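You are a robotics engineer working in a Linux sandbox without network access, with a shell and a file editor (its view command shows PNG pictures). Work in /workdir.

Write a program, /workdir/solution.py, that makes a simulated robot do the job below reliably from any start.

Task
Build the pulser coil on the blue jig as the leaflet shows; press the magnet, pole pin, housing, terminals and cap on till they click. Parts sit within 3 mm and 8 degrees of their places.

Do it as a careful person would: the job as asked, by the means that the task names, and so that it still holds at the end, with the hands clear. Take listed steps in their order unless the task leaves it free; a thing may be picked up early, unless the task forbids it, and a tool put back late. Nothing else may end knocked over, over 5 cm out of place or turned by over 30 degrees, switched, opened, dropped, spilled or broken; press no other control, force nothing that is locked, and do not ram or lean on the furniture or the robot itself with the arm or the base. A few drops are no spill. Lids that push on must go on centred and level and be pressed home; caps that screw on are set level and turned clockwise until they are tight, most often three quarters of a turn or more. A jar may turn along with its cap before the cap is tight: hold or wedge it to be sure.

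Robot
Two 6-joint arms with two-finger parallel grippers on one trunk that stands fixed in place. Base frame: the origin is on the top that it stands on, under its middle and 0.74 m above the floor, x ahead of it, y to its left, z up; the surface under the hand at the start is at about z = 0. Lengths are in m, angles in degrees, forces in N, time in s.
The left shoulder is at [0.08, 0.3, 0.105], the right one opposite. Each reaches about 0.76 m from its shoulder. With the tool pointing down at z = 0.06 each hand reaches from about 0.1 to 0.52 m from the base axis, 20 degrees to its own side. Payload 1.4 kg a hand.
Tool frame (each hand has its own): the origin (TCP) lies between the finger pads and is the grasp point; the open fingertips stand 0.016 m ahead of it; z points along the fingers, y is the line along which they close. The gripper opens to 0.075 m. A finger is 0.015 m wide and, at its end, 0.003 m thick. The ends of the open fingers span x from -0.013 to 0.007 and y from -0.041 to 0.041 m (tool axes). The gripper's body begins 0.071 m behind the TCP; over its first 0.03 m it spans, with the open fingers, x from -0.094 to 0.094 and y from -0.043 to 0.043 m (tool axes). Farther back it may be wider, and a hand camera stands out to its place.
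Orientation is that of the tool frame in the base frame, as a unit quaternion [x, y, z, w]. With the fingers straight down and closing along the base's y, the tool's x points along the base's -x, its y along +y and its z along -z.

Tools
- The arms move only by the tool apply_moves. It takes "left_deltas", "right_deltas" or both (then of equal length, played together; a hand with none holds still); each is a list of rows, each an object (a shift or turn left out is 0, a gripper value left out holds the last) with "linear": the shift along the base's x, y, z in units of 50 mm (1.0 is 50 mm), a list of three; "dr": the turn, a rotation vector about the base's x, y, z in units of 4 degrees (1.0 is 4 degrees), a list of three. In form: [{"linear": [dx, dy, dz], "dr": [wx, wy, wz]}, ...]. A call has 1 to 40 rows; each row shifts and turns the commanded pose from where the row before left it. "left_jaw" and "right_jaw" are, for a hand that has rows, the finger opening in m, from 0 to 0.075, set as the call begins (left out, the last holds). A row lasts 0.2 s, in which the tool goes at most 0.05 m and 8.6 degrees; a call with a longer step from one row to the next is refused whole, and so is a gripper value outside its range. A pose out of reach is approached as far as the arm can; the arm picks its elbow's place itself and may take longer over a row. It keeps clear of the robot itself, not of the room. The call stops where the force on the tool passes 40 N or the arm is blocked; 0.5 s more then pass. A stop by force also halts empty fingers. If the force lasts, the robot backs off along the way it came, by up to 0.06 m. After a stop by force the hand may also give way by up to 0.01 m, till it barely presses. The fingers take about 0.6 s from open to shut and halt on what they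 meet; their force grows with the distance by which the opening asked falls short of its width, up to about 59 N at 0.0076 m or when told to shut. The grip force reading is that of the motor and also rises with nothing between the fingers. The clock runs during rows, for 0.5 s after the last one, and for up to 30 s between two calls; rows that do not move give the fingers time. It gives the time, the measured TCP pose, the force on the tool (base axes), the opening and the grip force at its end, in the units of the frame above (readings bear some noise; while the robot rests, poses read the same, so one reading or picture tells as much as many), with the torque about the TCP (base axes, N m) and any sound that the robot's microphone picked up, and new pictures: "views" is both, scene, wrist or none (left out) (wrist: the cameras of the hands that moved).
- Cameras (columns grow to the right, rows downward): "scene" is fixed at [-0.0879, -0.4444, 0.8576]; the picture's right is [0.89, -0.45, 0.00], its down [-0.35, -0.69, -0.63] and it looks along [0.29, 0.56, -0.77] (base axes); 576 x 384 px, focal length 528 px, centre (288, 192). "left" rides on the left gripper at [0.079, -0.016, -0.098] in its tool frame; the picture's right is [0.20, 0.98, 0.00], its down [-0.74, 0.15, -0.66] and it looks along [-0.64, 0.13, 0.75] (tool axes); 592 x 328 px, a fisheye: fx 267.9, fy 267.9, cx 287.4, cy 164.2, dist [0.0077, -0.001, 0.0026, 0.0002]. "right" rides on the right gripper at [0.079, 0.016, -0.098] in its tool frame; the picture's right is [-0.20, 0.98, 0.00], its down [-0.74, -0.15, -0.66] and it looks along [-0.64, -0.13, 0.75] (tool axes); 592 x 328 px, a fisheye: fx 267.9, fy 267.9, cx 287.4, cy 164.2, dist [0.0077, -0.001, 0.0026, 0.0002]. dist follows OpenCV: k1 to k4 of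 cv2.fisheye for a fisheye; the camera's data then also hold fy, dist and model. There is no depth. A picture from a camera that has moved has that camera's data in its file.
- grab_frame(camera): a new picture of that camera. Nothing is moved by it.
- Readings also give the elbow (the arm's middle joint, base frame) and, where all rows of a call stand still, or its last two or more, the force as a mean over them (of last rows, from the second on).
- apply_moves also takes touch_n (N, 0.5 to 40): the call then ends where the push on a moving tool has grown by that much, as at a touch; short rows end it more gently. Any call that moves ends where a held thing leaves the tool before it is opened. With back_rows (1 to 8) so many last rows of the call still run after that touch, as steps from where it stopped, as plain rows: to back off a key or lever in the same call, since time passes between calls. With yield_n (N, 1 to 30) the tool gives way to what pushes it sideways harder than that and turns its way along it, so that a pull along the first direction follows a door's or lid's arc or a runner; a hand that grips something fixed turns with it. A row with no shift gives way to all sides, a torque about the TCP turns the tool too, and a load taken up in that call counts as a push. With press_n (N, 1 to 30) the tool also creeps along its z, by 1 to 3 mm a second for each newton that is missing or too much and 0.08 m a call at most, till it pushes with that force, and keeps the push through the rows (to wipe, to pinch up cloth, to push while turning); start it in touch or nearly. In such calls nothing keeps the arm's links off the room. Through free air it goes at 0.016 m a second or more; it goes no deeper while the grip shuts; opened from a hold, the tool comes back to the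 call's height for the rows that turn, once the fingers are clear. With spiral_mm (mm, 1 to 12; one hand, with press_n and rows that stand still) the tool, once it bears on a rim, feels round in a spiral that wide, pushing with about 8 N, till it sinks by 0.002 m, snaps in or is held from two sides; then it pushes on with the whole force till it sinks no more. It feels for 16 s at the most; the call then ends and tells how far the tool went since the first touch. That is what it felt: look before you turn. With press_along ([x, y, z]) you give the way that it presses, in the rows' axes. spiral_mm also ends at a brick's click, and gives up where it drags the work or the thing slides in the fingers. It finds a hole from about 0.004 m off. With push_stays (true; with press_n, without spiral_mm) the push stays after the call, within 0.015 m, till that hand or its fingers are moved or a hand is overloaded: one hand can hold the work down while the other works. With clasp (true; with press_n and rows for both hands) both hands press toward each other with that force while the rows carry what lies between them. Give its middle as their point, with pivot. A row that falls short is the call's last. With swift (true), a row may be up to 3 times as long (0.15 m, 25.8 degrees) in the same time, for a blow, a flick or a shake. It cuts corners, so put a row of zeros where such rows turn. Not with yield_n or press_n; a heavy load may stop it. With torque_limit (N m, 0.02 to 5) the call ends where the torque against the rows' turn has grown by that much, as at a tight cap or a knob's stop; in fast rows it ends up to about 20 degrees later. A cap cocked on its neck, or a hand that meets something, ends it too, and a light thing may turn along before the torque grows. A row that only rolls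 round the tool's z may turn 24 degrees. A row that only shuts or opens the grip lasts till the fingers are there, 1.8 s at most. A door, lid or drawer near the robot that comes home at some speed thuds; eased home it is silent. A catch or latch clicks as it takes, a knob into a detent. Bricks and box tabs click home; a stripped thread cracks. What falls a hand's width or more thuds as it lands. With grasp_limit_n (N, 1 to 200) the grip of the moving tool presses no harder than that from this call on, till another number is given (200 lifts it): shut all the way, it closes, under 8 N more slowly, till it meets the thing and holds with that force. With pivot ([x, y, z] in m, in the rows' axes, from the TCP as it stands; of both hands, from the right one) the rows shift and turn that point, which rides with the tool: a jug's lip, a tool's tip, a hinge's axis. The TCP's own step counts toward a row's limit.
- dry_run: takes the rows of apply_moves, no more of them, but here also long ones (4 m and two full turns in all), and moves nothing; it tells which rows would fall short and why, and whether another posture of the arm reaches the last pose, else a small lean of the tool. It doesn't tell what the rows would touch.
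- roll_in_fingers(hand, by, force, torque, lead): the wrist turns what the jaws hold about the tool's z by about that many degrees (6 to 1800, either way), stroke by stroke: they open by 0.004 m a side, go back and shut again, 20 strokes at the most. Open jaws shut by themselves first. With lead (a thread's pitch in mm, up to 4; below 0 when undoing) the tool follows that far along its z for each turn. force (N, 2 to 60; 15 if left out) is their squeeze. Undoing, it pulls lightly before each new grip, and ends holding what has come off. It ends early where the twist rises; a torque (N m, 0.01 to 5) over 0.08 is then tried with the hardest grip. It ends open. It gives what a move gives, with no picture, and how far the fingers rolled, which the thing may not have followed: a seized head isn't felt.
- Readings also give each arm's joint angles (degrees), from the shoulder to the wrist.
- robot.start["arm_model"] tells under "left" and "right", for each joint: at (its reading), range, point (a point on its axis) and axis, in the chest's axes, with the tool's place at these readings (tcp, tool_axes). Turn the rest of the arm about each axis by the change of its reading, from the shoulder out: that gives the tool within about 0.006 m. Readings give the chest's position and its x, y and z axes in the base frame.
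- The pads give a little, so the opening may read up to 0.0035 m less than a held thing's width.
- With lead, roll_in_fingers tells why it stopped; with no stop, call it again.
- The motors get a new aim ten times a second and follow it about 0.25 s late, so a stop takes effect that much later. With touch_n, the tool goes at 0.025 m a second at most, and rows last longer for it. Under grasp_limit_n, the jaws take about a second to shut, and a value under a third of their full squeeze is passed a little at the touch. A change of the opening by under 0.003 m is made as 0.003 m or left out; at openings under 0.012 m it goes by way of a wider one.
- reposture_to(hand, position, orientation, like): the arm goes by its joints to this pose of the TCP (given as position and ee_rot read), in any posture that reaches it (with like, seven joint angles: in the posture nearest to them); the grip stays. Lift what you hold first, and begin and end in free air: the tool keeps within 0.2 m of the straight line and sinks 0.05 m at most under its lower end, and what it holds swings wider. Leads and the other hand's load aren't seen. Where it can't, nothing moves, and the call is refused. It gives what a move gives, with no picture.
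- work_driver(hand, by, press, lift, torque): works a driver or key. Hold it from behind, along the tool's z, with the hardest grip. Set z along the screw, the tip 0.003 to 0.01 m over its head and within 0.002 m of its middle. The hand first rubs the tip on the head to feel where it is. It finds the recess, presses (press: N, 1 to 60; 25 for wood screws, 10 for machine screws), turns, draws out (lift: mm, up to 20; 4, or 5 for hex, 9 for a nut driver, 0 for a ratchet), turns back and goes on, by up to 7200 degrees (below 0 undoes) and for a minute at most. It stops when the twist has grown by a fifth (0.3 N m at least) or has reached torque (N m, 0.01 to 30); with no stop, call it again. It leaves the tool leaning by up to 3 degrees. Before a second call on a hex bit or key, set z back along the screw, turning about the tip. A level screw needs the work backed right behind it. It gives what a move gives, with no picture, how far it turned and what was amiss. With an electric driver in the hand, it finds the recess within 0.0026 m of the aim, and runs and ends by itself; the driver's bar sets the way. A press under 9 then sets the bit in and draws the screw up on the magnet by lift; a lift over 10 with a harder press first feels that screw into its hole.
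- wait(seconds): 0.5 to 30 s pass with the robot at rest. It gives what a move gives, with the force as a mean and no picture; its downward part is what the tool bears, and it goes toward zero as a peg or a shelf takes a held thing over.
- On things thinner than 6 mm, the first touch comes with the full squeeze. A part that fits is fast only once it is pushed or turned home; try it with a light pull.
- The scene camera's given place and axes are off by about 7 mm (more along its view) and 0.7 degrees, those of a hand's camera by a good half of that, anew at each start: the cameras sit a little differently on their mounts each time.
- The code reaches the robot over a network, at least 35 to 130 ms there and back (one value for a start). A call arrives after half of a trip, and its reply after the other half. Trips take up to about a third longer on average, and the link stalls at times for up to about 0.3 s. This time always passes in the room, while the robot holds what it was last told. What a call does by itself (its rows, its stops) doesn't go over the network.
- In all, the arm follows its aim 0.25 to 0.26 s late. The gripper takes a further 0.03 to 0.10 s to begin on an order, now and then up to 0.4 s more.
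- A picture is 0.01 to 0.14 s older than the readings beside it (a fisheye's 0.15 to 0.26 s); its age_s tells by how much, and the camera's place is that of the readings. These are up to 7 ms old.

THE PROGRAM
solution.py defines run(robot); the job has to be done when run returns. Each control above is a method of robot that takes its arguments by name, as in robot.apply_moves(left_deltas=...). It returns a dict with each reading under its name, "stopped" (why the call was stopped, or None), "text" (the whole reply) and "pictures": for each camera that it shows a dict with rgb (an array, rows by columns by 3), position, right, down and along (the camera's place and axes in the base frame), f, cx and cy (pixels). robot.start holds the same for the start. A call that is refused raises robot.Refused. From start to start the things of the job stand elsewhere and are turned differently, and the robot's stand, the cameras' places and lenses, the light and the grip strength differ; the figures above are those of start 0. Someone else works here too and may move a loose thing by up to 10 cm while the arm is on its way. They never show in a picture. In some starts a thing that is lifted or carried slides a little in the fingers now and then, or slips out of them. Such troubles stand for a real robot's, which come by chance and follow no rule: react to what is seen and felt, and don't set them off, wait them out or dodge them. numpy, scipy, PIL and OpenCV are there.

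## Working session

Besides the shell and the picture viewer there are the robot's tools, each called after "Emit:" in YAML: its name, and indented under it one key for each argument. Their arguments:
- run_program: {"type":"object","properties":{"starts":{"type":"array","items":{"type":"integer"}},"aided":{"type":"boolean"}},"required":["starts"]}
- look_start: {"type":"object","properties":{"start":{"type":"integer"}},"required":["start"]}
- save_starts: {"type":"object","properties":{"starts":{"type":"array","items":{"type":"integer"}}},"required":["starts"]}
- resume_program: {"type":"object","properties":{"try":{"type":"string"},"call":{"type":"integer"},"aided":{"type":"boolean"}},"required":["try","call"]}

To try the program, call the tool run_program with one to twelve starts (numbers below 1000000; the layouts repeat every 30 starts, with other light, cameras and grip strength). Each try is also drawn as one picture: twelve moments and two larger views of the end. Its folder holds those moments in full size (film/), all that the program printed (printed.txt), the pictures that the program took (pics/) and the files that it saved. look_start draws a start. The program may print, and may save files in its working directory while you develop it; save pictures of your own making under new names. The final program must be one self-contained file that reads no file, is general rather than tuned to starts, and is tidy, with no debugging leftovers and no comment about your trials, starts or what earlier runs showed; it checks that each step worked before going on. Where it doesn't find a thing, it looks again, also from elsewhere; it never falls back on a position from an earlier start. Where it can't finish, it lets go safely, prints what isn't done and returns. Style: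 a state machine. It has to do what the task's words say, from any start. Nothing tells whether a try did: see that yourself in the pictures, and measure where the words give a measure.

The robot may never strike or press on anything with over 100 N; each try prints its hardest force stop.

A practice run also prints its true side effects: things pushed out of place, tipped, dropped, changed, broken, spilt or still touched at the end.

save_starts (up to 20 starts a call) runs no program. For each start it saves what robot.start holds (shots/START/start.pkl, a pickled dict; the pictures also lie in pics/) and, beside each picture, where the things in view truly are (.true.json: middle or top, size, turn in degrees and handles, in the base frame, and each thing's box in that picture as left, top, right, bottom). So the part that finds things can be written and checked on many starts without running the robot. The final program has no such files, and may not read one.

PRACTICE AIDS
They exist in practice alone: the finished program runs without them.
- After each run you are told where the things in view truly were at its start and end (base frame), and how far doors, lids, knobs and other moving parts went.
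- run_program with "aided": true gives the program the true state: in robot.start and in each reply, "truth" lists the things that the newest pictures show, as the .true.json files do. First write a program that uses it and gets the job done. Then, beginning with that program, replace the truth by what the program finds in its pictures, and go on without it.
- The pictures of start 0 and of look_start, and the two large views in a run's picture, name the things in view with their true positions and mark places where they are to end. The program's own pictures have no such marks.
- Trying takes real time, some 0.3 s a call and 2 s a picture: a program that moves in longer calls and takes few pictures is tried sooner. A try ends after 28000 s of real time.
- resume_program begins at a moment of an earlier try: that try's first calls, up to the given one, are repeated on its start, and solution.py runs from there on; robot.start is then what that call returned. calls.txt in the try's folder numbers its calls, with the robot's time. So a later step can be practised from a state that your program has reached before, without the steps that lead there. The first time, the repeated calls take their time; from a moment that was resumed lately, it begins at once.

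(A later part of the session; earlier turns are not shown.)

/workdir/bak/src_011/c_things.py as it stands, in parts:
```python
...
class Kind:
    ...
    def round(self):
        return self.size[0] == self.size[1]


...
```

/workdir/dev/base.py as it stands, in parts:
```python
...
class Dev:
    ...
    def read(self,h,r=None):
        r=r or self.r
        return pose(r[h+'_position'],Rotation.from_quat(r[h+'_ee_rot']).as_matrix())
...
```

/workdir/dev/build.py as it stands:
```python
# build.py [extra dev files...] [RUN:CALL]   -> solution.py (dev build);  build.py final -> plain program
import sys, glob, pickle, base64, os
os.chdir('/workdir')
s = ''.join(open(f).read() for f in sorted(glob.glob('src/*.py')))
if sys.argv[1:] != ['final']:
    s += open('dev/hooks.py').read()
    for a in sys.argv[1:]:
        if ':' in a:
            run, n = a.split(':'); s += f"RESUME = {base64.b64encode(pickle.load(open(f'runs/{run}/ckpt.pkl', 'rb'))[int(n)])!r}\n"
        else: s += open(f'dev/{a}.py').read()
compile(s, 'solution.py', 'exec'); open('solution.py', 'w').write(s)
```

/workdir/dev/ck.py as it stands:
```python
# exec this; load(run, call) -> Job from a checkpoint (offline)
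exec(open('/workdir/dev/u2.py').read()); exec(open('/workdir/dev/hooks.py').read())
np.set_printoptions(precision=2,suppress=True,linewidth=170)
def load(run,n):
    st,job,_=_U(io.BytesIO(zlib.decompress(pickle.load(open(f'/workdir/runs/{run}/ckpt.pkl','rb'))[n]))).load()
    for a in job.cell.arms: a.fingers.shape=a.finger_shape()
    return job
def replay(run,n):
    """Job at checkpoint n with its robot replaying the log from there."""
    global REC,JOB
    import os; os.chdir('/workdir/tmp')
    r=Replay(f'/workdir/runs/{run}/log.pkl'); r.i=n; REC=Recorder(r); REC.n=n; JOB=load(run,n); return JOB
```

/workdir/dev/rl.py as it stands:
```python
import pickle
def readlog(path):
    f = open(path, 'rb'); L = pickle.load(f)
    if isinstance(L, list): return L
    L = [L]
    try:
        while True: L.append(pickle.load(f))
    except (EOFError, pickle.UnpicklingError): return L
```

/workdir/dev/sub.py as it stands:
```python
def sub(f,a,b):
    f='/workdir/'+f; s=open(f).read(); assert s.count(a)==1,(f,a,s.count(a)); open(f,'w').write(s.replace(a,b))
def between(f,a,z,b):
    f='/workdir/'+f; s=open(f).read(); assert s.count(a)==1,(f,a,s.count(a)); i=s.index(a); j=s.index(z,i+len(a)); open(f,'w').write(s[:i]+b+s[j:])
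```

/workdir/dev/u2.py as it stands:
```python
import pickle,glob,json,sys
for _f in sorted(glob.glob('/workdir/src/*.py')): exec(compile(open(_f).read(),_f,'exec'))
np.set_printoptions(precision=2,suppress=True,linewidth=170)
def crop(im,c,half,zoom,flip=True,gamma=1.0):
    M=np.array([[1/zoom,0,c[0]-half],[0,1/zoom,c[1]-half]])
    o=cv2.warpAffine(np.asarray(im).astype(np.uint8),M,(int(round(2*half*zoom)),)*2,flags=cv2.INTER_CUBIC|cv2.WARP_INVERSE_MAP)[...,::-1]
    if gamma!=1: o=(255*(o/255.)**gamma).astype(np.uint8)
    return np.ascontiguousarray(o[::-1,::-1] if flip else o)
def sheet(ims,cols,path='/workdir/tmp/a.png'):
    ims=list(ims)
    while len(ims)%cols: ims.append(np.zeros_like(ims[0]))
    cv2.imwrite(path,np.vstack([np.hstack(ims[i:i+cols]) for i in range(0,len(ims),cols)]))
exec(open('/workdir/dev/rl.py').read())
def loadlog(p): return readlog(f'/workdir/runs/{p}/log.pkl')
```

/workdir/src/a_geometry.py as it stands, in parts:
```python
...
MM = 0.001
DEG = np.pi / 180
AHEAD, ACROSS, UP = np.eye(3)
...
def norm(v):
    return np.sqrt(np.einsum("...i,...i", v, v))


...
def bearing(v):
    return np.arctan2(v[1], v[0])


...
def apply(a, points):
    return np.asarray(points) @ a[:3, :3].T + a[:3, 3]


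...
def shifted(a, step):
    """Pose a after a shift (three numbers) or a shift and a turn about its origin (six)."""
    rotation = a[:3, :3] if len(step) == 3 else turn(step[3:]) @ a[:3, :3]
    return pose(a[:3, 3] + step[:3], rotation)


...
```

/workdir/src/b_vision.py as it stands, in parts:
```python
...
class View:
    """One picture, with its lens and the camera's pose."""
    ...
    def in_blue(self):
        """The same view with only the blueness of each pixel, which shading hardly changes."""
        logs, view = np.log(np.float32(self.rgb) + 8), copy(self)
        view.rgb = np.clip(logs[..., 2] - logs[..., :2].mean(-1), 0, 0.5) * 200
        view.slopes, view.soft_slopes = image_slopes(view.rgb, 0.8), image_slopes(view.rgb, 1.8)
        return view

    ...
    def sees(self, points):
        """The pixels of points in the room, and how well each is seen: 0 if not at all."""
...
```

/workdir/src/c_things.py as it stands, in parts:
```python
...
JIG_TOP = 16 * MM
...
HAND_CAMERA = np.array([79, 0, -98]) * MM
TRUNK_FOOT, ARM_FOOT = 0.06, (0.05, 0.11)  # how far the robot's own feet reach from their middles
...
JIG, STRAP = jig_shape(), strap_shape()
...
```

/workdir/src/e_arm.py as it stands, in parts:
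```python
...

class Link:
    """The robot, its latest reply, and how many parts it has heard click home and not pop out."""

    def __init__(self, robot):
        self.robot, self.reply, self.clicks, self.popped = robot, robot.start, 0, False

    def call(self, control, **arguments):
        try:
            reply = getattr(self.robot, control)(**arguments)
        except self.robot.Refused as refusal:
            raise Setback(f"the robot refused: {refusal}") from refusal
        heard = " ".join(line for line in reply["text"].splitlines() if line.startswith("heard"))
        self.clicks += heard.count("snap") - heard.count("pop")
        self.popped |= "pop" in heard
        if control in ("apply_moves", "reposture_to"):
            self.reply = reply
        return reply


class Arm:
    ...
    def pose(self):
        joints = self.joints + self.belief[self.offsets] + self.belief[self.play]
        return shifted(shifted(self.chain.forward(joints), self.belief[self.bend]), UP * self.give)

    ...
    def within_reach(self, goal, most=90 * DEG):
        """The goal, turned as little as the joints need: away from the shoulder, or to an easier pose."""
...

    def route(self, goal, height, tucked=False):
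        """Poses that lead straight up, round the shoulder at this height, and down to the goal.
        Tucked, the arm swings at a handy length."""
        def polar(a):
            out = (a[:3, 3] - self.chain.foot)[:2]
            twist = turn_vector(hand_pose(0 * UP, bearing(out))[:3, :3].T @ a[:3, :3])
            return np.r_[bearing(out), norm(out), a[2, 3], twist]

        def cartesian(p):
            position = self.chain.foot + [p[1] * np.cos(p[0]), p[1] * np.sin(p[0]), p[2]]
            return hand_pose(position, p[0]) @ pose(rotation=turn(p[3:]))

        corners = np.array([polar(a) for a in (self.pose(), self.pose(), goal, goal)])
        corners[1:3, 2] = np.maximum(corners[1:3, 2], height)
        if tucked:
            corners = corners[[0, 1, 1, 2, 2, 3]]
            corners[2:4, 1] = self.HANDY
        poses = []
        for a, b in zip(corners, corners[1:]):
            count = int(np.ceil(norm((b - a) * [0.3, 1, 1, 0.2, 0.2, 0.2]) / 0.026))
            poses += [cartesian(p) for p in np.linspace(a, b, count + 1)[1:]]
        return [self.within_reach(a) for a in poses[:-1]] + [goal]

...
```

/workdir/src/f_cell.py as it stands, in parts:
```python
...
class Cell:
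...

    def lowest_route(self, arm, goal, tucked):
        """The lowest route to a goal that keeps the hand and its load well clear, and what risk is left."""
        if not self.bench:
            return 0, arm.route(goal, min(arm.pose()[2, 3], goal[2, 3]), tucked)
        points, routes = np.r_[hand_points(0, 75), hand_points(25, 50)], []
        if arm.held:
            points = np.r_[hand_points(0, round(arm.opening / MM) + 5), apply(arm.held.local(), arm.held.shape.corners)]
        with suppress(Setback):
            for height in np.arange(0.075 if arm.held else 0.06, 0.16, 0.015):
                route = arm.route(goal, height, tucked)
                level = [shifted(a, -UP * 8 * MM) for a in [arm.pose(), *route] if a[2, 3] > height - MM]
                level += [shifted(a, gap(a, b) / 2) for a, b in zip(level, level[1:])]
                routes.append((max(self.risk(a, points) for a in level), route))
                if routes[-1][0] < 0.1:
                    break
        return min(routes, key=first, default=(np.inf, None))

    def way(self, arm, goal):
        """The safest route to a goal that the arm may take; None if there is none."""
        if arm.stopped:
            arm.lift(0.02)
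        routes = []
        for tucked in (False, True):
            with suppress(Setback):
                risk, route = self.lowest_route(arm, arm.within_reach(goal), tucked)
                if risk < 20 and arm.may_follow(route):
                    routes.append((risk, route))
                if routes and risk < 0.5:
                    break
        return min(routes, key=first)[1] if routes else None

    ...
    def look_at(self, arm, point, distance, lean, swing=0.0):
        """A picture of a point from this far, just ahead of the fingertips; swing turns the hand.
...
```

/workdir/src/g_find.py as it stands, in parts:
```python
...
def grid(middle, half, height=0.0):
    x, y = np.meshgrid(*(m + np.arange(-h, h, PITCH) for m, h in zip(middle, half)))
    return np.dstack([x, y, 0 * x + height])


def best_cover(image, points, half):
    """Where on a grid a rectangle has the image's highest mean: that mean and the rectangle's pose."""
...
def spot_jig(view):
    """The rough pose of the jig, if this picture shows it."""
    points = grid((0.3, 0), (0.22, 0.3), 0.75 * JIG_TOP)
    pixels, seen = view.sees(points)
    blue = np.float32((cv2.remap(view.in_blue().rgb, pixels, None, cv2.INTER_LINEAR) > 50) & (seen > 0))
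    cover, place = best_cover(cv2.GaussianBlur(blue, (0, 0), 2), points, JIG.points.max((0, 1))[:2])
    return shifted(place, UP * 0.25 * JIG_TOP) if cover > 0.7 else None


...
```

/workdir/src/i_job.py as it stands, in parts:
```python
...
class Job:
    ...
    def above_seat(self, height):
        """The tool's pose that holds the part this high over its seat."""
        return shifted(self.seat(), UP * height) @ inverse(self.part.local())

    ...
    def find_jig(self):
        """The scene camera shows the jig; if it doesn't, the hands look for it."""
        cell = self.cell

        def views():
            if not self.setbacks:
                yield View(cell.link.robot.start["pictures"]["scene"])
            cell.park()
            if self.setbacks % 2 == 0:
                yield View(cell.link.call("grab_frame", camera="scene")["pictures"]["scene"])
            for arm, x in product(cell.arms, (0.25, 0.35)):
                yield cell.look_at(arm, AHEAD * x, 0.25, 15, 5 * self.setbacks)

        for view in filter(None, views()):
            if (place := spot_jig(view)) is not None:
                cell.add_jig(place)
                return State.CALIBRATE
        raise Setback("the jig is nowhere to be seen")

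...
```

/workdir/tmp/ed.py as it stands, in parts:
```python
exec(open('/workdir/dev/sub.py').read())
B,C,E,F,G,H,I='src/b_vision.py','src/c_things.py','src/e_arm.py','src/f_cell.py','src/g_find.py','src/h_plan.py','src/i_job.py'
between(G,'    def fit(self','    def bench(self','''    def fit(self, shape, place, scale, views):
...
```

```bash
cd /workdir && cat > tmp/t2.py <<'EOF'
exec(open('/workdir/dev/u2.py').read())
L=loadlog('033_start257')
ims=[]
for pic in (L[0][2]['pictures']['scene'],L[5][2]['pictures']['scene'],L[8][2]['pictures']['right'],L[25][2]['pictures']['right'],L[28][2]['pictures']['right'],L[11][2]['pictures']['right']):
    v=View(pic)
    points = grid((0.3, 0), (0.22, 0.3), 0.75 * JIG_TOP)
    pixels, seen = v.sees(points)
    b=cv2.remap(v.in_blue().rgb, pixels, None, cv2.INTER_LINEAR)
    blue = np.float32((b > 50) & (seen > 0))
    cover, place = best_cover(cv2.GaussianBlur(blue, (0, 0), 2), points, JIG.points.max((0, 1))[:2])
    print(cover,place[:3,3],bearing(place[:3,0])/DEG)
    ims.append(cv2.resize(np.asarray(pic['rgb'])[...,::-1],(500,310)))
sheet(ims,3,'/workdir/tmp/o.png')
EOF
python3 tmp/t2.py
```

```text
0.6622348 [ 0.34 -0.    0.01] 150.0
0.2417269 [ 0.51 -0.14  0.01] 63.0
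0.8475296 [0.33 0.01 0.01] 87.0
0.83797204 [0.33 0.01 0.01] 90.0
0.9742377 [0.34 0.02 0.01] 90.0
0.97442675 [0.34 0.02 0.01] 90.0
```

View /workdir/tmp/o.png

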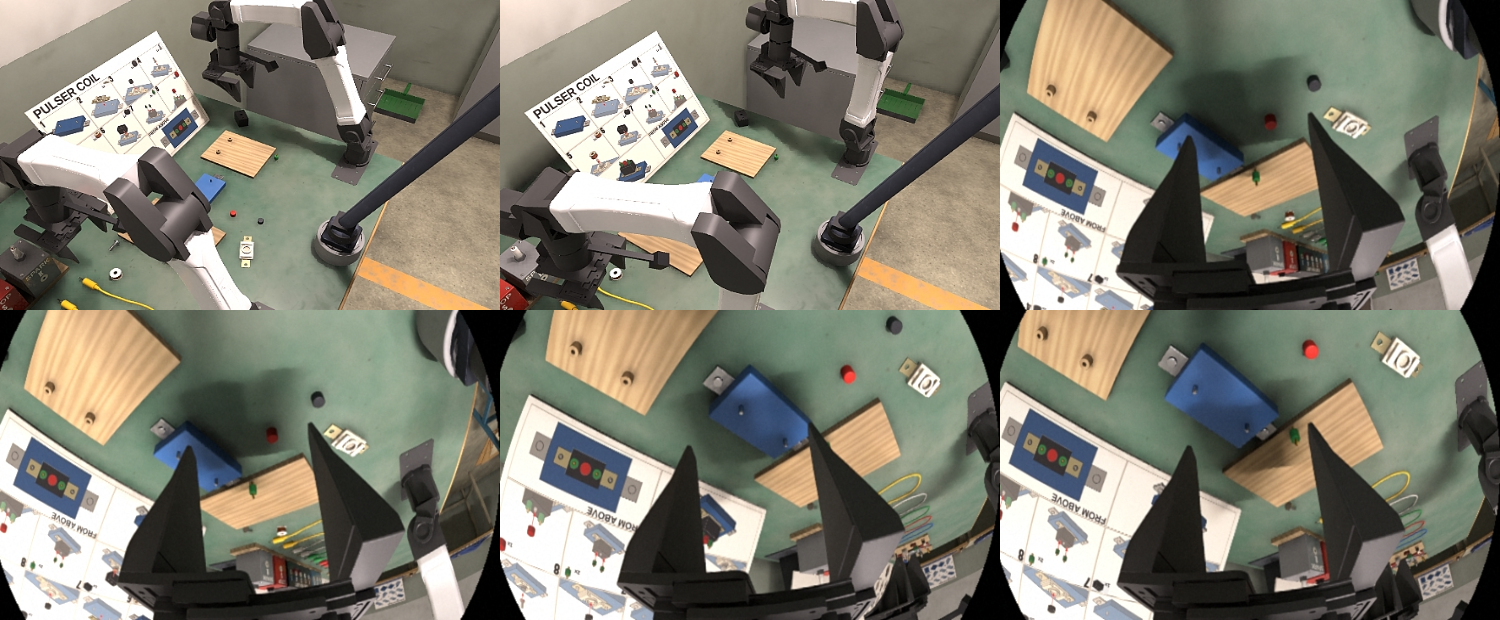

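```bash
cd /workdir && cat > tmp/t1.py <<'EOF'
exec(open('/workdir/dev/ck.py').read())
for n in (8,28):
    j=load('033_start257',n); p=j.cell.jig.pose(); print(n,p[:3,3],bearing(p[:3,0])/DEG)
import glob,os
for d in sorted(glob.glob('/workdir/shots/*/start.pkl'),key=lambda s:int(s.split('/')[-2])):
    v=View(pickle.load(open(d,'rb'))['pictures']['scene'])
    points = grid((0.3, 0), (0.22, 0.3), 0.75 * JIG_TOP)
    pixels, seen = v.sees(points)
    blue = np.float32((cv2.remap(v.in_blue().rgb, pixels, None, cv2.INTER_LINEAR) > 50) & (seen > 0))
    cover, place = best_cover(cv2.GaussianBlur(blue, (0, 0), 2), points, JIG.points.max((0, 1))[:2])
    print(d.split('/')[-2],f'{cover:.2f}',round(bearing(place[:3,0])/DEG),end=' | ')
EOF
python3 tmp/t1.py
```

```text
8 [0.33 0.03 0.02] 45.0
28 [0.34 0.02 0.02] 81.0
0 0.99 90 | 1 0.99 90 | 2 0.97 90 | 3 0.98 90 | 4 1.00 90 | 5 0.98 90 | 6 0.99 90 | 7 0.98 90 | 8 1.00 90 | 9 0.99 90 | 10 1.00 90 | 11 0.98 90 | 12 0.99 90 | 13 1.00 90 | 14 0.98 90 | 15 0.98 90 | 16 1.00 90 | 17 0.99 90 | 18 0.97 90 | 19 0.98 90 | 20 0.99 90 | 21 0.99 90 | 22 0.98 90 | 23 0.99 90 | 24 0.98 90 | 25 0.99 90 | 26 0.98 90 | 27 0.99 90 | 28 1.00 90 | 29 0.99 90 | 
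```

```bash
cd /workdir && cp -r src bak/src_033 && python3 - <<'EOF'
exec(open('dev/sub.py').read())
sub('src/g_find.py','''    """The rough pose of the jig, if this picture shows it."""''','''    """What share of the jig this picture seems to show, and the jig's rough pose."""''')
sub('src/g_find.py','''    return shifted(place, UP * 0.25 * JIG_TOP) if cover > 0.7 else None''','''    return cover, shifted(place, UP * 0.25 * JIG_TOP)''')
sub('src/f_cell.py','''        if (place := spot_jig(view)) is not None:
''','''        share, place = spot_jig(view)
        if share > 0.7:
''')
sub('src/i_job.py','''            if (place := spot_jig(view)) is not None:
''','''            share, place = spot_jig(view)
            if 0.7 < share < 0.9:  # it is partly hidden
                share, place = spot_jig(cell.look_at(cell.arms[0], place[:3, 3], 0.23, 12) or view)
            if share > 0.7:
''')
sub('src/e_arm.py','''    def route(self, goal, height, tucked=False):
        """Poses that lead straight up, round the shoulder at this height, and down to the goal.
        Tucked, the arm swings at a handy length."""''','''    def route(self, goal, height, swing):
        """Poses that lead straight up, round the shoulder at this height, and down to the goal."""''')
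sub('src/e_arm.py','''        corners = np.array([polar(a) for a in (self.pose(), self.pose(), goal, goal)])
        corners[1:3, 2] = np.maximum(corners[1:3, 2], height)
        if tucked:
            corners = corners[[0, 1, 1, 2, 2, 3]]
            corners[2:4, 1] = self.HANDY
''','''        corners = np.repeat([polar(self.pose()), polar(goal)], 3, axis=0)
        corners[1:5, 2] = np.maximum(corners[1:5, 2], height)
        if swing is Swing.TUCKED:
            corners[2:4, 1] = self.HANDY
        if swing is Swing.WIDE:
            corners[2:4, 0] = np.clip(corners[2:4, 0], -70 * DEG, 70 * DEG)
''')
sub('src/e_arm.py','''class Link:
''','''class Swing(Enum):
    """How an arm goes round its shoulder."""

    DIRECT = auto()
    TUCKED = auto()  # at a handy length
    WIDE = auto()  # away from the trunk before the hand turns


class Link:
''')
sub('src/f_cell.py','def lowest_route(self, arm, goal, tucked):','def lowest_route(self, arm, goal, swing):')
sub('src/f_cell.py','goal[2, 3]), tucked)','goal[2, 3]), swing)')
sub('src/f_cell.py','arm.route(goal, height, tucked)','arm.route(goal, height, swing)')
sub('src/f_cell.py','''        for tucked in (False, True):
            with suppress(Setback):
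                risk, route = self.lowest_route(arm, arm.within_reach(goal), tucked)''','''        by_trunk = min(arm.pose()[0, 3], goal[0, 3]) < 2.5 * TRUNK_FOOT
        for swing in [Swing.DIRECT] + [Swing.WIDE] * int(by_trunk) + [Swing.TUCKED]:
            with suppress(Setback):
                risk, route = self.lowest_route(arm, arm.within_reach(goal), swing)''')
EOF
grep -n "tucked\|\.route(" src/* dev/*.py | head; cat > tmp/t1.py <<'EOF'
exec(open('/workdir/dev/ck.py').read())
j=load('033_start255',393)
cell,arm,kind=j.cell,j.arm,j.kind
goal=j.above_seat(kind.travel+12*MM)
print(arm.chain.foot)
for s in Swing:
    r,route=cell.lowest_route(arm,goal,s); print(s,r,len(route),[round(norm(apply(a,HAND_CAMERA)[:2])*1e3) for a in route][:9])
EOF
python3 tmp/t1.py
```

```text
src/f_cell.py:91:            return 0, arm.route(goal, min(arm.pose()[2, 3], goal[2, 3]), swing)
src/f_cell.py:97:                route = arm.route(goal, height, swing)
[0.06 0.3  0.  ]
Swing.DIRECT 30.77511730334358 19 [65, 65, 65, 65, 58, 54, 56, 62, 73]
Swing.TUCKED 355553424.9613852 32 [65, 65, 65, 65, 59, 37, 21, 14, 31]
Swing.WIDE 0.33963652673245714 19 [65, 65, 65, 72, 87, 107, 129, 128, 127]
```

```bash
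cd /workdir && python3 dev/build.py aid && timeout 500 python3 dev/fake.py 011_start33 | tail -3; python3 dev/build.py; grep -c "class Recorder" solution.py
```

```text
The coil is built.
1
```

Emit:
run_program:
  starts: [247,249,251,256,261,262,263,264,285,257]
  aided: true

```text
start 247: the program ran to its end; ended at 641 s after 467 calls; force stops 0; side effects: none; picture: runs/034_start247/film.png
truly, at the start (base frame, m): coil bracket middle [0.295, 0.262, 0.015], turned 164.0 degrees; wound bobbin middle [0.409, 0.015, 0.007], turned 132.0 degrees; round magnet middle [0.494, 0.199, 0.005], turned -104.0 degrees; coil housing middle [0.217, -0.145, 0.015], turned 156.0 degrees; green terminal middle [0.278, 0.199, 0.022], turned 82.0 degrees; green terminal middle [0.461, -0.247, 0.013], turned -106.0 degrees; red pole cap middle [0.455, 0.129, 0.006], turned 19.0 degrees; yellow plug middle [0.401, 0.332, 0.007], turned -90.0 degrees; yellow plug middle [0.401, 0.388, 0.007], turned -90.0 degrees; short parts board middle [0.367, -0.196, 0.009], turned -76.0 degrees; yellow lead middle [0.285, 0.36, 0.003]; long parts board middle [0.299, 0.203, 0.005], turned -82.0 degrees; white plug middle [0.401, 0.452, 0.007], turned -90.0 degrees; white plug middle [0.401, 0.508, 0.007], turned -90.0 degrees; white lead middle [0.285, 0.48, 0.003]; green plug middle [0.401, 0.57, 0.006], turned -90.0 degrees
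truly, at the end (base frame, m): coil bracket middle [0.34, 0.01, 0.022], turned 90.0 degrees; coil housing middle [0.34, 0.01, 0.038], turned 90.0 degrees; green terminal middle [0.34, -0.006, 0.059], turned 8.0 degrees; green terminal middle [0.34, 0.025, 0.059], turned -30.0 degrees; red pole cap middle [0.34, 0.009, 0.06], turned 6.0 degrees; yellow lead middle [0.285, 0.36, 0.003]; yellow plug middle [0.401, 0.332, 0.007], turned -90.0 degrees; yellow plug middle [0.401, 0.388, 0.007], turned -90.0 degrees; long parts board middle [0.299, 0.203, 0.005], turned -82.0 degrees; white lead middle [0.285, 0.48, 0.003]; short parts board middle [0.367, -0.196, 0.009], turned -76.0 degrees; coil leaflet middle [0.604, -0.08, 0.133], turned -87.0 degrees; wiring chart middle [0.64, 0.6, 0.18], turned -90.0 degrees
The coil is built.

start 249: the program ran to its end; ended at 674 s after 460 calls; force stops 0; side effects: none; picture: runs/034_start249/film.png
truly, at the start (base frame, m): coil bracket middle [0.448, 0.008, 0.006], turned 125.0 degrees; wound bobbin middle [0.317, 0.279, 0.007], turned 19.0 degrees; round magnet middle [0.29, 0.141, 0.014], turned -168.0 degrees; pole pin middle [0.388, 0.2, 0.022], turned -124.0 degrees; coil housing middle [0.241, -0.02, 0.015], turned 73.0 degrees; green terminal middle [0.313, -0.221, 0.022], turned 3.0 degrees; green terminal middle [0.238, -0.12, 0.013], turned -14.0 degrees; red pole cap middle [0.177, -0.103, 0.006], turned -48.0 degrees; yellow plug middle [0.401, 0.332, 0.007], turned -90.0 degrees; yellow plug middle [0.401, 0.388, 0.007], turned -90.0 degrees; short parts board middle [0.387, -0.174, 0.009], turned -84.0 degrees; yellow lead middle [0.285, 0.36, 0.003]; long parts board middle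 [0.317, 0.168, 0.005], turned -92.0 degrees; white plug middle [0.401, 0.452, 0.007], turned -90.0 degrees; white plug middle [0.401, 0.508, 0.007], turned -90.0 degrees; white lead middle [0.285, 0.48, 0.003]
truly, at the end (base frame, m): coil bracket middle [0.34, 0.01, 0.022], turned 90.0 degrees; coil housing middle [0.34, 0.01, 0.038], turned 90.0 degrees; green terminal middle [0.34, 0.026, 0.059], turned 109.0 degrees; green terminal middle [0.34, -0.005, 0.059], turned 30.0 degrees; red pole cap middle [0.34, 0.01, 0.06], turned -18.0 degrees; yellow lead middle [0.285, 0.36, 0.003]; yellow plug middle [0.401, 0.332, 0.007], turned -90.0 degrees; yellow plug middle [0.401, 0.388, 0.007], turned -90.0 degrees; white lead middle [0.285, 0.48, 0.003]; long parts board middle [0.317, 0.168, 0.005], turned -92.0 degrees; white plug middle [0.401, 0.508, 0.007], turned -90.0 degrees; short parts board middle [0.387, -0.174, 0.009], turned -84.0 degrees; wiring chart middle [0.64, 0.6, 0.18], turned -90.0 degrees
The coil is built.

start 251: the program ran to its end; ended at 767 s after 552 calls; force stops 0; side effects: none; picture: runs/034_start251/film.png
truly, at the start (base frame, m): coil bracket middle [0.449, -0.03, 0.006], turned 47.0 degrees; wound bobbin middle [0.454, 0.078, 0.007], turned 79.0 degrees; round magnet middle [0.277, 0.14, 0.014], turned -87.0 degrees; pole pin middle [0.417, 0.051, 0.013], turned -6.0 degrees; coil housing middle [0.264, -0.225, 0.015], turned -22.0 degrees; green terminal middle [0.302, 0.041, 0.013], turned 57.0 degrees; green terminal middle [0.496, 0.124, 0.013], turned 98.0 degrees; red pole cap middle [0.495, 0.074, 0.006], turned -105.0 degrees; yellow plug middle [0.401, 0.332, 0.007], turned -90.0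 degrees; yellow plug middle [0.401, 0.388, 0.007], turned -90.0 degrees; yellow lead middle [0.285, 0.36, 0.003]; white plug middle [0.401, 0.452, 0.007], turned -90.0 degrees; long parts board middle [0.296, 0.171, 0.005], turned -90.0 degrees; white plug middle [0.401, 0.508, 0.007], turned -90.0 degrees; white lead middle [0.285, 0.48, 0.003]; short parts board middle [0.218, -0.126, 0.009], turned -106.0 degrees
truly, at the end (base frame, m): coil bracket middle [0.34, 0.01, 0.022], turned 90.0 degrees; coil housing middle [0.34, 0.01, 0.038], turned -90.0 degrees; green terminal middle [0.34, 0.025, 0.059], turned -18.0 degrees; green terminal middle [0.34, -0.006, 0.059], turned -18.0 degrees; red pole cap middle [0.34, 0.01, 0.06], turned 179.0 degrees; yellow lead middle [0.285, 0.36, 0.003]; yellow plug middle [0.401, 0.332, 0.007], turned -90.0 degrees; yellow plug middle [0.401, 0.388, 0.007], turned -90.0 degrees; white lead middle [0.285, 0.48, 0.003]; long parts board middle [0.296, 0.171, 0.005], turned -90.0 degrees; short parts board middle [0.218, -0.126, 0.009], turned -106.0 degrees; wiring chart middle [0.64, 0.6, 0.18], turned -90.0 degrees
terminal: the left arm was stopped
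terminal: the fingers don't get down beside it
The coil is built.

start 256: the program ran to its end; ended at 753 s after 518 calls; force stops 0; side effects: none; picture: runs/034_start256/film.png
truly, at the start (base frame, m): coil bracket middle [0.18, 0.177, 0.015], turned 158.0 degrees; wound bobbin middle [0.188, -0.003, 0.007], turned -19.0 degrees; round magnet middle [0.342, -0.06, 0.005], turned -123.0 degrees; pole pin middle [0.421, 0.002, 0.013], turned 41.0 degrees; coil housing middle [0.289, -0.28, 0.015], turned 44.0 degrees; green terminal middle [0.357, 0.023, 0.013], turned 12.0 degrees; red pole cap middle [0.35, 0.056, 0.006], turned 150.0 degrees; yellow plug middle [0.351, 0.332, 0.007], turned -90.0 degrees; yellow plug middle [0.351, 0.388, 0.007], turned -90.0 degrees; white plug middle [0.351, 0.452, 0.007], turned -90.0 degrees; yellow lead middle [0.235, 0.36, 0.003]; long parts board middle [0.275, 0.166, 0.005], turned -76.0 degrees; short parts board middle [0.29, -0.16, 0.009], turned -90.0 degrees; white plug middle [0.351, 0.508, 0.007], turned -90.0 degrees; white lead middle [0.235, 0.48, 0.003]; green plug middle [0.351, 0.57, 0.006], turned -90.0 degrees
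truly, at the end (base frame, m): coil bracket middle [0.29, 0.01, 0.022], turned 90.0 degrees; coil housing middle [0.29, 0.01, 0.038], turned 90.0 degrees; green terminal middle [0.29, -0.006, 0.059], turned 3.0 degrees; green terminal middle [0.29, 0.025, 0.059], turned -34.0 degrees; red pole cap middle [0.29, 0.01, 0.06], turned 90.0 degrees; yellow plug middle [0.351, 0.332, 0.007], turned -90.0 degrees; yellow lead middle [0.235, 0.36, 0.003]; yellow plug middle [0.351, 0.388, 0.007], turned -90.0 degrees; white lead middle [0.235, 0.48, 0.003]; white plug middle [0.351, 0.508, 0.007], turned -90.0 degrees; short parts board middle [0.29, -0.16, 0.009], turned -90.0 degrees; long parts board middle [0.275, 0.166, 0.005], turned -76.0 degrees; wiring chart middle [0.59, 0.6, 0.18], turned -90.0 degrees; coil leaflet middle [0.554, -0.025, 0.133], turned -92.0 degrees
The coil is built.

start 261: the program ran to its end; ended at 704 s after 512 calls; force stops 0; side effects: none; picture: runs/034_start261/film.png
truly, at the start (base frame, m): coil bracket middle [0.173, 0.108, 0.006], turned -147.0 degrees; wound bobbin middle [0.252, 0.006, 0.007], turned 72.0 degrees; round magnet middle [0.15, -0.035, 0.005], turned 27.0 degrees; pole pin middle [0.268, -0.051, 0.013], turned 176.0 degrees; coil housing middle [0.416, -0.033, 0.015], turned 3.0 degrees; green terminal middle [0.365, -0.265, 0.013], turned -106.0 degrees; red pole cap middle [0.468, -0.061, 0.006], turned -124.0 degrees; yellow plug middle [0.401, 0.332, 0.007], turned -90.0 degrees; yellow plug middle [0.401, 0.388, 0.007], turned -90.0 degrees; long parts board middle [0.35, 0.18, 0.005], turned -90.0 degrees; yellow lead middle [0.285, 0.36, 0.003]; white plug middle [0.401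, 0.452, 0.007], turned -90.0 degrees; short parts board middle [0.34, -0.16, 0.009], turned -90.0 degrees; white plug middle [0.401, 0.508, 0.007], turned -90.0 degrees; white lead middle [0.285, 0.48, 0.003]; green plug middle [0.401, 0.57, 0.006], turned -90.0 degrees
truly, at the end (base frame, m): coil bracket middle [0.34, 0.01, 0.022], turned -90.0 degrees; pole pin middle [0.34, 0.01, 0.046], turned -168.0 degrees; coil housing middle [0.34, 0.01, 0.038], turned 90.0 degrees; green terminal middle [0.339, 0.026, 0.059], turned -28.0 degrees; green terminal middle [0.34, -0.005, 0.059], turned 178.0 degrees; red pole cap middle [0.339, 0.01, 0.06], turned -47.0 degrees; yellow lead middle [0.285, 0.36, 0.003]; yellow plug middle [0.401, 0.332, 0.007], turned -90.0 degrees; yellow plug middle [0.401, 0.388, 0.007], turned -90.0 degrees; white lead middle [0.285, 0.48, 0.003]; long parts board middle [0.35, 0.18, 0.005], turned -90.0 degrees; short parts board middle [0.34, -0.16, 0.009], turned -90.0 degrees; wiring chart middle [0.64, 0.6, 0.18], turned -90.0 degrees
The coil is built.

start 262: the program ran to its end; ended at 675 s after 471 calls; force stops 0; side effects: none; picture: runs/034_start262/film.png
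truly, at the start (base frame, m): coil bracket middle [0.403, -0.084, 0.006], turned 95.0 degrees; wound bobbin middle [0.151, 0.193, 0.007], turned -13.0 degrees; round magnet middle [0.439, 0.048, 0.005], turned 6.0 degrees; pole pin middle [0.387, 0.115, 0.022], turned -32.0 degrees; coil housing middle [0.404, 0.007, 0.015], turned -178.0 degrees; green terminal middle [0.183, 0.038, 0.013], turned -131.0 degrees; green terminal middle [0.275, 0.043, 0.013], turned -25.0 degrees; red pole cap middle [0.15, -0.137, 0.006], turned -49.0 degrees; yellow plug middle [0.351, 0.282, 0.007], turned -90.0 degrees; yellow plug middle [0.351, 0.338, 0.007], turned -90.0 degrees; white plug middle [0.351, 0.402, 0.007], turned -90.0 degrees; short parts board middle [0.29, -0.21, 0.009], turned -90.0 degrees; yellow lead middle [0.235, 0.31, 0.003]; white plug middle [0.351, 0.458, 0.007], turned -90.0 degrees; long parts board middle [0.294, 0.14, 0.005], turned -92.0 degrees; white lead middle [0.235, 0.43, 0.003]
truly, at the end (base frame, m): coil bracket middle [0.29, -0.04, 0.022], turned 90.0 degrees; coil housing middle [0.29, -0.04, 0.038], turned -90.0 degrees; green terminal middle [0.29, -0.056, 0.059], turned -159.0 degrees; green terminal middle [0.29, -0.025, 0.059], turned 5.0 degrees; red pole cap middle [0.29, -0.04, 0.06], turned -18.0 degrees; yellow plug middle [0.351, 0.338, 0.007], turned -90.0 degrees; yellow lead middle [0.235, 0.31, 0.003]; yellow plug middle [0.351, 0.282, 0.007], turned -90.0 degrees; white plug middle [0.351, 0.402, 0.007], turned -90.0 degrees; short parts board middle [0.29, -0.21, 0.009], turned -90.0 degrees; long parts board middle [0.294, 0.14, 0.005], turned -92.0 degrees; wiring chart middle [0.59, 0.55, 0.18], turned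 -90.0 degrees; coil leaflet middle [0.569, -0.04, 0.133], turned -90.0 degrees
The coil is built.

start 263: the program ran to its end; ended at 728 s after 531 calls; force stops 0; side effects: none; picture: runs/034_start263/film.png
truly, at the start (base frame, m): coil bracket middle [0.446, -0.073, 0.006], turned -30.0 degrees; wound bobbin middle [0.421, -0.155, 0.007], turned 1.0 degrees; round magnet middle [0.189, -0.045, 0.005], turned -144.0 degrees; pole pin middle [0.208, -0.113, 0.013], turned 142.0 degrees; coil housing middle [0.46, -0.224, 0.015], turned -159.0 degrees; green terminal middle [0.193, -0.197, 0.013], turned -96.0 degrees; green terminal middle [0.261, -0.017, 0.013], turned 10.0 degrees; red pole cap middle [0.486, 0.099, 0.006], turned -101.0 degrees; yellow plug middle [0.401, 0.288, 0.007], turned -90.0 degrees; white plug middle [0.401, 0.352, 0.007], turned -90.0 degrees; yellow plug middle [0.401, 0.232, 0.007], turned -90.0 degrees; short parts board middle [0.34, -0.26, 0.009], turned -90.0 degrees; white plug middle [0.401, 0.408, 0.007], turned -90.0 degrees; yellow lead middle [0.285, 0.26, 0.003]; white lead middle [0.285, 0.38, 0.003]; green plug middle [0.401, 0.47, 0.006], turned -90.0 degrees
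truly, at the end (base frame, m): coil bracket middle [0.339, -0.09, 0.022], turned -90.0 degrees; coil housing middle [0.339, -0.09, 0.038], turned -90.0 degrees; green terminal middle [0.34, -0.106, 0.059], turned -40.0 degrees; green terminal middle [0.339, -0.075, 0.059], turned 39.0 degrees; red pole cap middle [0.339, -0.09, 0.06], turned -177.0 degrees; yellow lead middle [0.285, 0.26, 0.003]; short parts board middle [0.34, -0.26, 0.009], turned -90.0 degrees; white plug middle [0.401, 0.352, 0.007], turned -90.0 degrees; yellow plug middle [0.401, 0.288, 0.007], turned -90.0 degrees; long parts board middle [0.35, 0.08, 0.005], turned -90.0 degrees; coil leaflet middle [0.618, -0.105, 0.133], turned -92.0 degrees
pole pin: it isn't in sight
The coil is built.

start 264: the program ran to its end; ended at 696 s after 499 calls; force stops 0; side effects: none; picture: runs/034_start264/film.png
truly, at the start (base frame, m): coil bracket middle [0.279, 0.143, 0.015], turned 18.0 degrees; wound bobbin middle [0.484, 0.264, 0.007], turned 85.0 degrees; round magnet middle [0.453, 0.033, 0.005], turned -78.0 degrees; pole pin middle [0.203, 0.224, 0.013], turned -116.0 degrees; coil housing middle [0.179, 0.015, 0.015], turned 130.0 degrees; green terminal middle [0.469, 0.116, 0.013], turned -33.0 degrees; green terminal middle [0.427, 0.073, 0.013], turned -178.0 degrees; red pole cap middle [0.482, -0.041, 0.006], turned 67.0 degrees; yellow plug middle [0.401, 0.332, 0.007], turned -90.0 degrees; yellow plug middle [0.401, 0.388, 0.007], turned -90.0 degrees; long parts board middle [0.35, 0.18, 0.005], turned -90.0 degrees; yellow lead middle [0.285, 0.36, 0.003]; short parts board middle [0.34, -0.16, 0.009], turned -90.0 degrees; white plug middle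 [0.401, 0.452, 0.007], turned -90.0 degrees; white plug middle [0.401, 0.508, 0.007], turned -90.0 degrees; white lead middle [0.285, 0.48, 0.003]
truly, at the end (base frame, m): coil bracket middle [0.34, 0.01, 0.022], turned -90.0 degrees; pole pin middle [0.34, 0.01, 0.046], turned -147.0 degrees; coil housing middle [0.34, 0.01, 0.038], turned 90.0 degrees; green terminal middle [0.341, -0.006, 0.059], turned -48.0 degrees; green terminal middle [0.34, 0.025, 0.059], turned 121.0 degrees; red pole cap middle [0.34, 0.01, 0.06], turned 96.0 degrees; yellow lead middle [0.285, 0.36, 0.003]; yellow plug middle [0.401, 0.332, 0.007], turned -90.0 degrees; yellow plug middle [0.401, 0.388, 0.007], turned -90.0 degrees; white lead middle [0.285, 0.48, 0.003]; white plug middle [0.401, 0.452, 0.007], turned -90.0 degrees; long parts board middle [0.35, 0.18, 0.005], turned -90.0 degrees; short parts board middle [0.34, -0.16, 0.009], turned -90.0 degrees; wiring chart middle [0.64, 0.6, 0.18], turned -90.0 degrees
magnet: the fingers don't get down beside it
The coil is built.

start 285: the program ran to its end; ended at 819 s after 759 calls; force stops 0; side effects: none; picture: runs/034_start285/film.png
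truly, at the start (base frame, m): coil bracket middle [0.302, 0.242, 0.015], turned -167.0 degrees; round magnet middle [0.049, 0.088, 0.005], turned -138.0 degrees; pole pin middle [0.085, 0.136, 0.013], turned 128.0 degrees; coil housing middle [0.354, 0.096, 0.02], turned 131.0 degrees; green terminal middle [0.381, -0.036, 0.013], turned 22.0 degrees; green terminal middle [0.363, -0.133, 0.013], turned 36.0 degrees; red pole cap middle [0.298, 0.092, 0.006], turned 165.0 degrees; yellow plug middle [0.301, 0.332, 0.007], turned -90.0 degrees; yellow plug middle [0.301, 0.388, 0.007], turned -90.0 degrees; white plug middle [0.301, 0.452, 0.007], turned -90.0 degrees; long parts board middle [0.25, 0.18, 0.005], turned -90.0 degrees; short parts board middle [0.24, -0.16, 0.009], turned -90.0 degrees; yellow lead middle [0.185, 0.36, 0.003]; white plug middle [0.301, 0.508, 0.007], turned -90.0 degrees; white lead middle [0.185, 0.48, 0.003]; coil leaflet middle [0.51, 0.007, 0.133], turned -91.0 degrees
truly, at the end (base frame, m): coil bracket middle [0.24, 0.01, 0.022], turned 90.0 degrees; coil housing middle [0.24, 0.01, 0.038], turned 90.0 degrees; green terminal middle [0.24, 0.025, 0.059], turned 21.0 degrees; green terminal middle [0.24, -0.006, 0.059], turned 48.0 degrees; red pole cap middle [0.24, 0.01, 0.06], turned 134.0 degrees; yellow plug middle [0.301, 0.332, 0.007], turned -90.0 degrees; yellow plug middle [0.301, 0.388, 0.007], turned -90.0 degrees; yellow lead middle [0.185, 0.36, 0.003]; long parts board middle [0.25, 0.18, 0.005], turned -90.0 degrees; short parts board middle [0.24, -0.16, 0.009], turned -90.0 degrees; coil leaflet middle [0.51, 0.007, 0.133], turned -91.0 degrees
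bobbin: the left arm was stopped
The coil is built.

start 257: the program ran to its end; ended at 857 s after 602 calls; force stops 0; side effects: none; picture: runs/034_start257/film.png
truly, at the start (base frame, m): coil bracket middle [0.166, 0.108, 0.006], turned 116.0 degrees; wound bobbin middle [0.368, 0.29, 0.007], turned 105.0 degrees; round magnet middle [0.178, 0.021, 0.005], turned 75.0 degrees; pole pin middle [0.421, 0.237, 0.005], turned -47.0 degrees; coil housing middle [0.405, -0.288, 0.015], turned 137.0 degrees; green terminal middle [0.311, 0.09, 0.022], turned -80.0 degrees; green terminal middle [0.242, -0.188, 0.013], turned 162.0 degrees; red pole cap middle [0.244, 0.033, 0.006], turned 137.0 degrees; yellow plug middle [0.401, 0.332, 0.007], turned -90.0 degrees; yellow plug middle [0.401, 0.388, 0.007], turned -90.0 degrees; yellow lead middle [0.285, 0.36, 0.003]; short parts board middle [0.34, -0.16, 0.009], turned -90.0 degrees; white plug middle [0.401, 0.452, 0.007], turned -90.0 degrees; long parts board middle [0.331, 0.151, 0.005], turned -93.0 degrees; white plug middle [0.401, 0.508, 0.007], turned -90.0 degrees; white lead middle [0.285, 0.48, 0.003]
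truly, at the end (base frame, m): coil bracket middle [0.34, 0.01, 0.022], turned 90.0 degrees; coil housing middle [0.34, 0.01, 0.038], turned 90.0 degrees; green terminal middle [0.34, 0.026, 0.059], turned -156.0 degrees; green terminal middle [0.34, -0.005, 0.059], turned -125.0 degrees; red pole cap middle [0.34, 0.01, 0.06], turned 164.0 degrees; yellow lead middle [0.285, 0.36, 0.003]; short parts board middle [0.34, -0.16, 0.009], turned -90.0 degrees; long parts board middle [0.331, 0.151, 0.005], turned -93.0 degrees; coil leaflet middle [0.583, -0.037, 0.133], turned -90.0 degrees
The coil is built.
```

```bash
cd /workdir && for r in 251 264 285; do dev/s 034_start$r | grep -o "[0-9]*:[A-Z]* [0-9]*! [^0-9]*\|[0-9]*:I [a-z]* [0-9]*! [^0-9]*"; grep "## apply_moves stop" runs/034_start$r/dbg.txt | cut -c1-150; done
```

```text
359:C 361! the left arm was stopped 
377:G 390! the fingers don't get down beside it 
[361]     ## apply_moves stopped in row 6 (left hand): the held thing left the tool; the commanded pose is now the measured one stopped in row 6 (left
121:G 141! the fingers don't get down beside it 
226:I bobbin 228! the left arm was stopped 
[228]     ## apply_moves stopped in row 12 (left hand): the arm was blocked (arm near the robot's body); the commanded pose is now the measured one st
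```

```bash
cd /workdir && dev/q 034_start251 355 420 dry_run | cut -c1-170 | head -40; echo; dev/q 034_start264 112 175 dry_run | cut -c1-170; dev/c 034_start264 128 142 | cut -c1-170; echo; dev/c 034_start285 226 232 | cut -c1-220
```

```text
[359] grip 9.60 41.6 
[359] == CARRY terminal
[361] ## stopped in row 6 (left hand): the held thing left the tool; the commanded pose is now the measured one stopped in row 6 (left hand): the held thing left the tool
[361] !!! setback the left arm was stopped
[361] == RECOVER terminal
[365] == INSPECT terminal
[371] lead cap 0.46 [159 64 6] t0
[371] lead terminal 0.27 [138 128 5] t90 h140
[371] == INSPECT terminal
[377] lead terminal 0.40 [-39 32 12] t0
[377] == GRASP terminal
[381] plan right at [306.2 34.3 12.5] t0 lean 0 heading -195 21 cost 8.48 risk 2.52 seat heading -256
[385] bracket ok 0.67 at [-0.5 0.4 21.7] t0.2 true [0 -0 22] 0
[385] housing ok 0.63 at [-0.6 0.5 37.5] t0.2 true [0 -0 38] 0
[385] terminal ok 0.34 at [-36.9 31.6 12.5] t0.0 true [-38 31 13] 0
[389] terminal NO 0.23 at [-36.9 31.6 12.5] t0.0 true [-38 31 13] 0
[390] !!! setback the fingers don't get down beside it
[390] == RECOVER terminal
[391] == INSPECT terminal
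[403] lead terminal 0.37 [-40 32 12] t0
[403] == GRASP terminal
[405] plan left at [304.8 34.3 12.5] t0 lean -20 heading -1 21 cost 7.83 risk 1.55 seat heading -76
[408] bracket ok 0.71 at [-0.4 0.7 21.7] t0.2 true [0 -0 22] 0
[408] housing ok 0.82 at [-0.4 0.6 37.9] t0.3 true [0 -0 38] 0
[408] terminal ok 0.66 at [-38.9 32 12.5] t0.0 true [-38 31 13] 0
[414] terminal ok 0.48 at [-38.9 32 12.6] t0.0 true [-38 31 13] 0

[112] push 1 off [-0.4 1.3 0.5] F-0.5
[112] == RELEASE bracket
[114] == CHECK bracket
[115] bracket ok 0.53 at [-0.1 -0.1 21.6] t1.4 true [0 -0 22] 0
[115] == INSPECT magnet
[121] lead terminal 0.28 [88 66 12] t0
[121] lead magnet 0.15 [115 26 5] t0
[121] == GRASP magnet
[123] plan left at [449.3 34.9 4.8] t0 lean 0 heading -105 24 cost 3.57 risk 0.00 seat heading -45
[126] magnet ok 0.59 at [114.4 24.1 4.9] t0.0 true [113 23 5] 0
[132] magnet ok 0.45 at [114.2 24.2 4.9] t0.0 true [113 23 5] 0
[135] floor True tips [3.8 4.4] [0.2 0.8 3.2] 7.50
[141] !!! setback the fingers don't get down beside it
[141] == RECOVER magnet
[142] == INSPECT magnet
[148] lead terminal 0.36 [87 65 12] t0
[148] lead magnet 0.18 [114 25 5] t0
[148] == GRASP magnet
[150] plan left at [448.1 34.3 4.8] t0 lean 0 heading 60 24 cost 4.21 risk 0.04 seat heading -45
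[153] magnet ok 0.75 at [113.6 27.1 4.8] t0.0 true [113 23 5] 0
[159] magnet ok 0.65 at [113.3 26.9 4.8] t0.0 true [113 23 5] 0
[162] floor True tips [2.2 2.8] [2.8 -0.3 5.9] 7.40
[168] grip 12.50 42.7 
[168] == CARRY magnet
[171] magnet ok 0.66 at [-4.8 -2.2 41.5] t1.4 true [-4 -1 43] 1
[171] magnet ok 0.57 at [-5.7 -1.6 42.7] t1.2 true [-4 -1 43] 1
[171] bracket ok 0.52 at [-1 -0.8 21.8] t0.1 true [0 -0 22] 0
128 l apply rows 2 lin [ 0.4 -1.   1.9] rot [-0.1 -0.1 -0.1]  | [454.1  19.   28.7] [-0.9, 0.3, 0.0] [ 40  54   0  47  76  90 -67] 0.0241 
129 l apply rows 2 lin [-0.5  0.2 -0.6] rot [ 0.1  0.1 -0.1]  | [454.1  18.9  28.7] [-0.9, 1.0, -0.9] [ 40  54   0  47  76  90 -67] 0.0241 
130 l apply rows 2 lin [-0.5  0.3 -0.6] rot [ 0.1  0.1 -0.1]  | [453.3  19.9  27.5] [-1.5, 0.1, -0.2] [ 40  54   0  47  76  90 -68] 0.0241 
131 l apply rows 2 lin [ 0.2 -0.7 -4.7] rot [-0.  -0.1  0.1]  | [452.7  19.4  22.2] [-2.4, 1.3, -0.3] [ 40  54   0  48  75  90 -67] 0.0241 
132 l grab_   | 
133 l apply rows 2 lin [ 0.2  0.1 -1.2] rot [-0.1 -0.1 -0. ]  | [452.9  19.5  20.4] [0.8, -0.8, -0.7] [ 40  54   0  49  74  90 -67] 0.0241 
134 l apply rows 5 lin [ 0.   0.  -9.7] rot [0. 0. 0.]  | [454.2  19.1  18.8] [1.4, -1.6, 4.0] [ 40  54   0  50  73  90 -67] 0.0241 
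135 l apply rows 2 lin [ 0.  0. -2.] rot [0. 0. 0.]  | [454.1  19.   18.4] [0.2, 0.8, 3.2] [ 40  54   0  50  73  90 -67] 0.0241 
136 l apply rows 4 lin [ 0.   0.  13.1] rot [0. 0. 0.]  | [454.4  18.8  24.4] [3.1, -2.5, 0.1] [ 40  54   0  49  74  90 -67] 0.0241 
137 l apply rows 2 lin [-0.9  2.2 -0.2] rot [0.1 0.1 0. ]  | [451.7  21.2  19.8] [-0.7, -1.4, -0.8] [ 40  54   0  50  74  90 -67] 0.0241 
138 l apply rows 2 lin [1.4 0.3 3.3] rot [-0.1 -0.1 -0. ]  | [452.6  20.9  23.5] [-0.2, -0.6, 0.6] [ 40  54   0  49  74  90 -67] 0.0241 
139 l apply rows 2 lin [0.7 0.5 0.3] rot [-0.  0. -0.]  | [453.7  21.1  25.7] [0.2, -0.2, 0.0] [ 40  54   0  49  74  90 -67] 0.0241 
140 l apply rows 2 lin [-0.2  0.4 -1.4] rot [ 0.1  0.1 -0.1]  | [452.4  22.4  22.5] [0.5, -0.8, -0.2] [ 40  54   0  50  74  90 -68] 0.0241 
141 l apply rows 2 lin [ 0.9 -0.7  1.1] rot [-0.1 -0.1  0.2]  | [454.7  20.5  27.6] [-0.9, 0.4, -0.9] [ 40  54   0  49  74  90 -68] 0.0241 
142 l apply rows 7 lin [-0.7  0.1 40.4] rot [-0.1 -0.4 -0.1]  | [456.7  19.3  69. ] [-2.0, 0.3, 0.1] [ 40  55   0  36  84  90 -68] 0.0241 

226 l grab_   | 
227 l dry_r rows 16 lin [-171.3  -69.2  -37.3] rot [-10.4   0.3 -51.4]  | every row is in reach
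228 l apply rows 13 lin [-171.5  -62.2  -37.3] rot [-10.4   0.3 -51.4] 0.075 | [ 75.8 -36.7  82.5] [-0.7, 0.2, -0.1] [ 88  19   0  92  64  85 -24] 0.0748 stopped in row 12 (left hand): the arm was blocked (arm near the r
229 l repos   | [ 76.5 -35.8  99.3] [-0.5, 0.3, -0.2] [ 88  19   0  88  69  85 -24] 0.0748 
230 l apply rows 1 lin [ 0. -0. -0.] rot [ 0. -0.  0.]  | [ 76.2 -36.4 100.4] [-1.2, 0.6, -0.8] [ 88  19   0  88  69  85 -24] 0.0748 
231 l dry_r rows 8 lin [  0.3  -8.3 -50.3] rot [ -0.6   0.7 -10.3]  | left hand would fall short: row 3, 4, 5, 6, 7 (row 3: the arm would meet the robot's body; short by 0.004 m and 1.0 degrees; no clear posture reaches 
232 l dry_r rows 16 lin [  0.3  -8.3 -50.3] rot [ -0.8   0.5 -10.3]  | left hand would fall short: row 11, 12, 14, 15 (row 11: the arm would meet the robot's body; short by 0.012 m and 2.0 degrees; no clear posture reach
```

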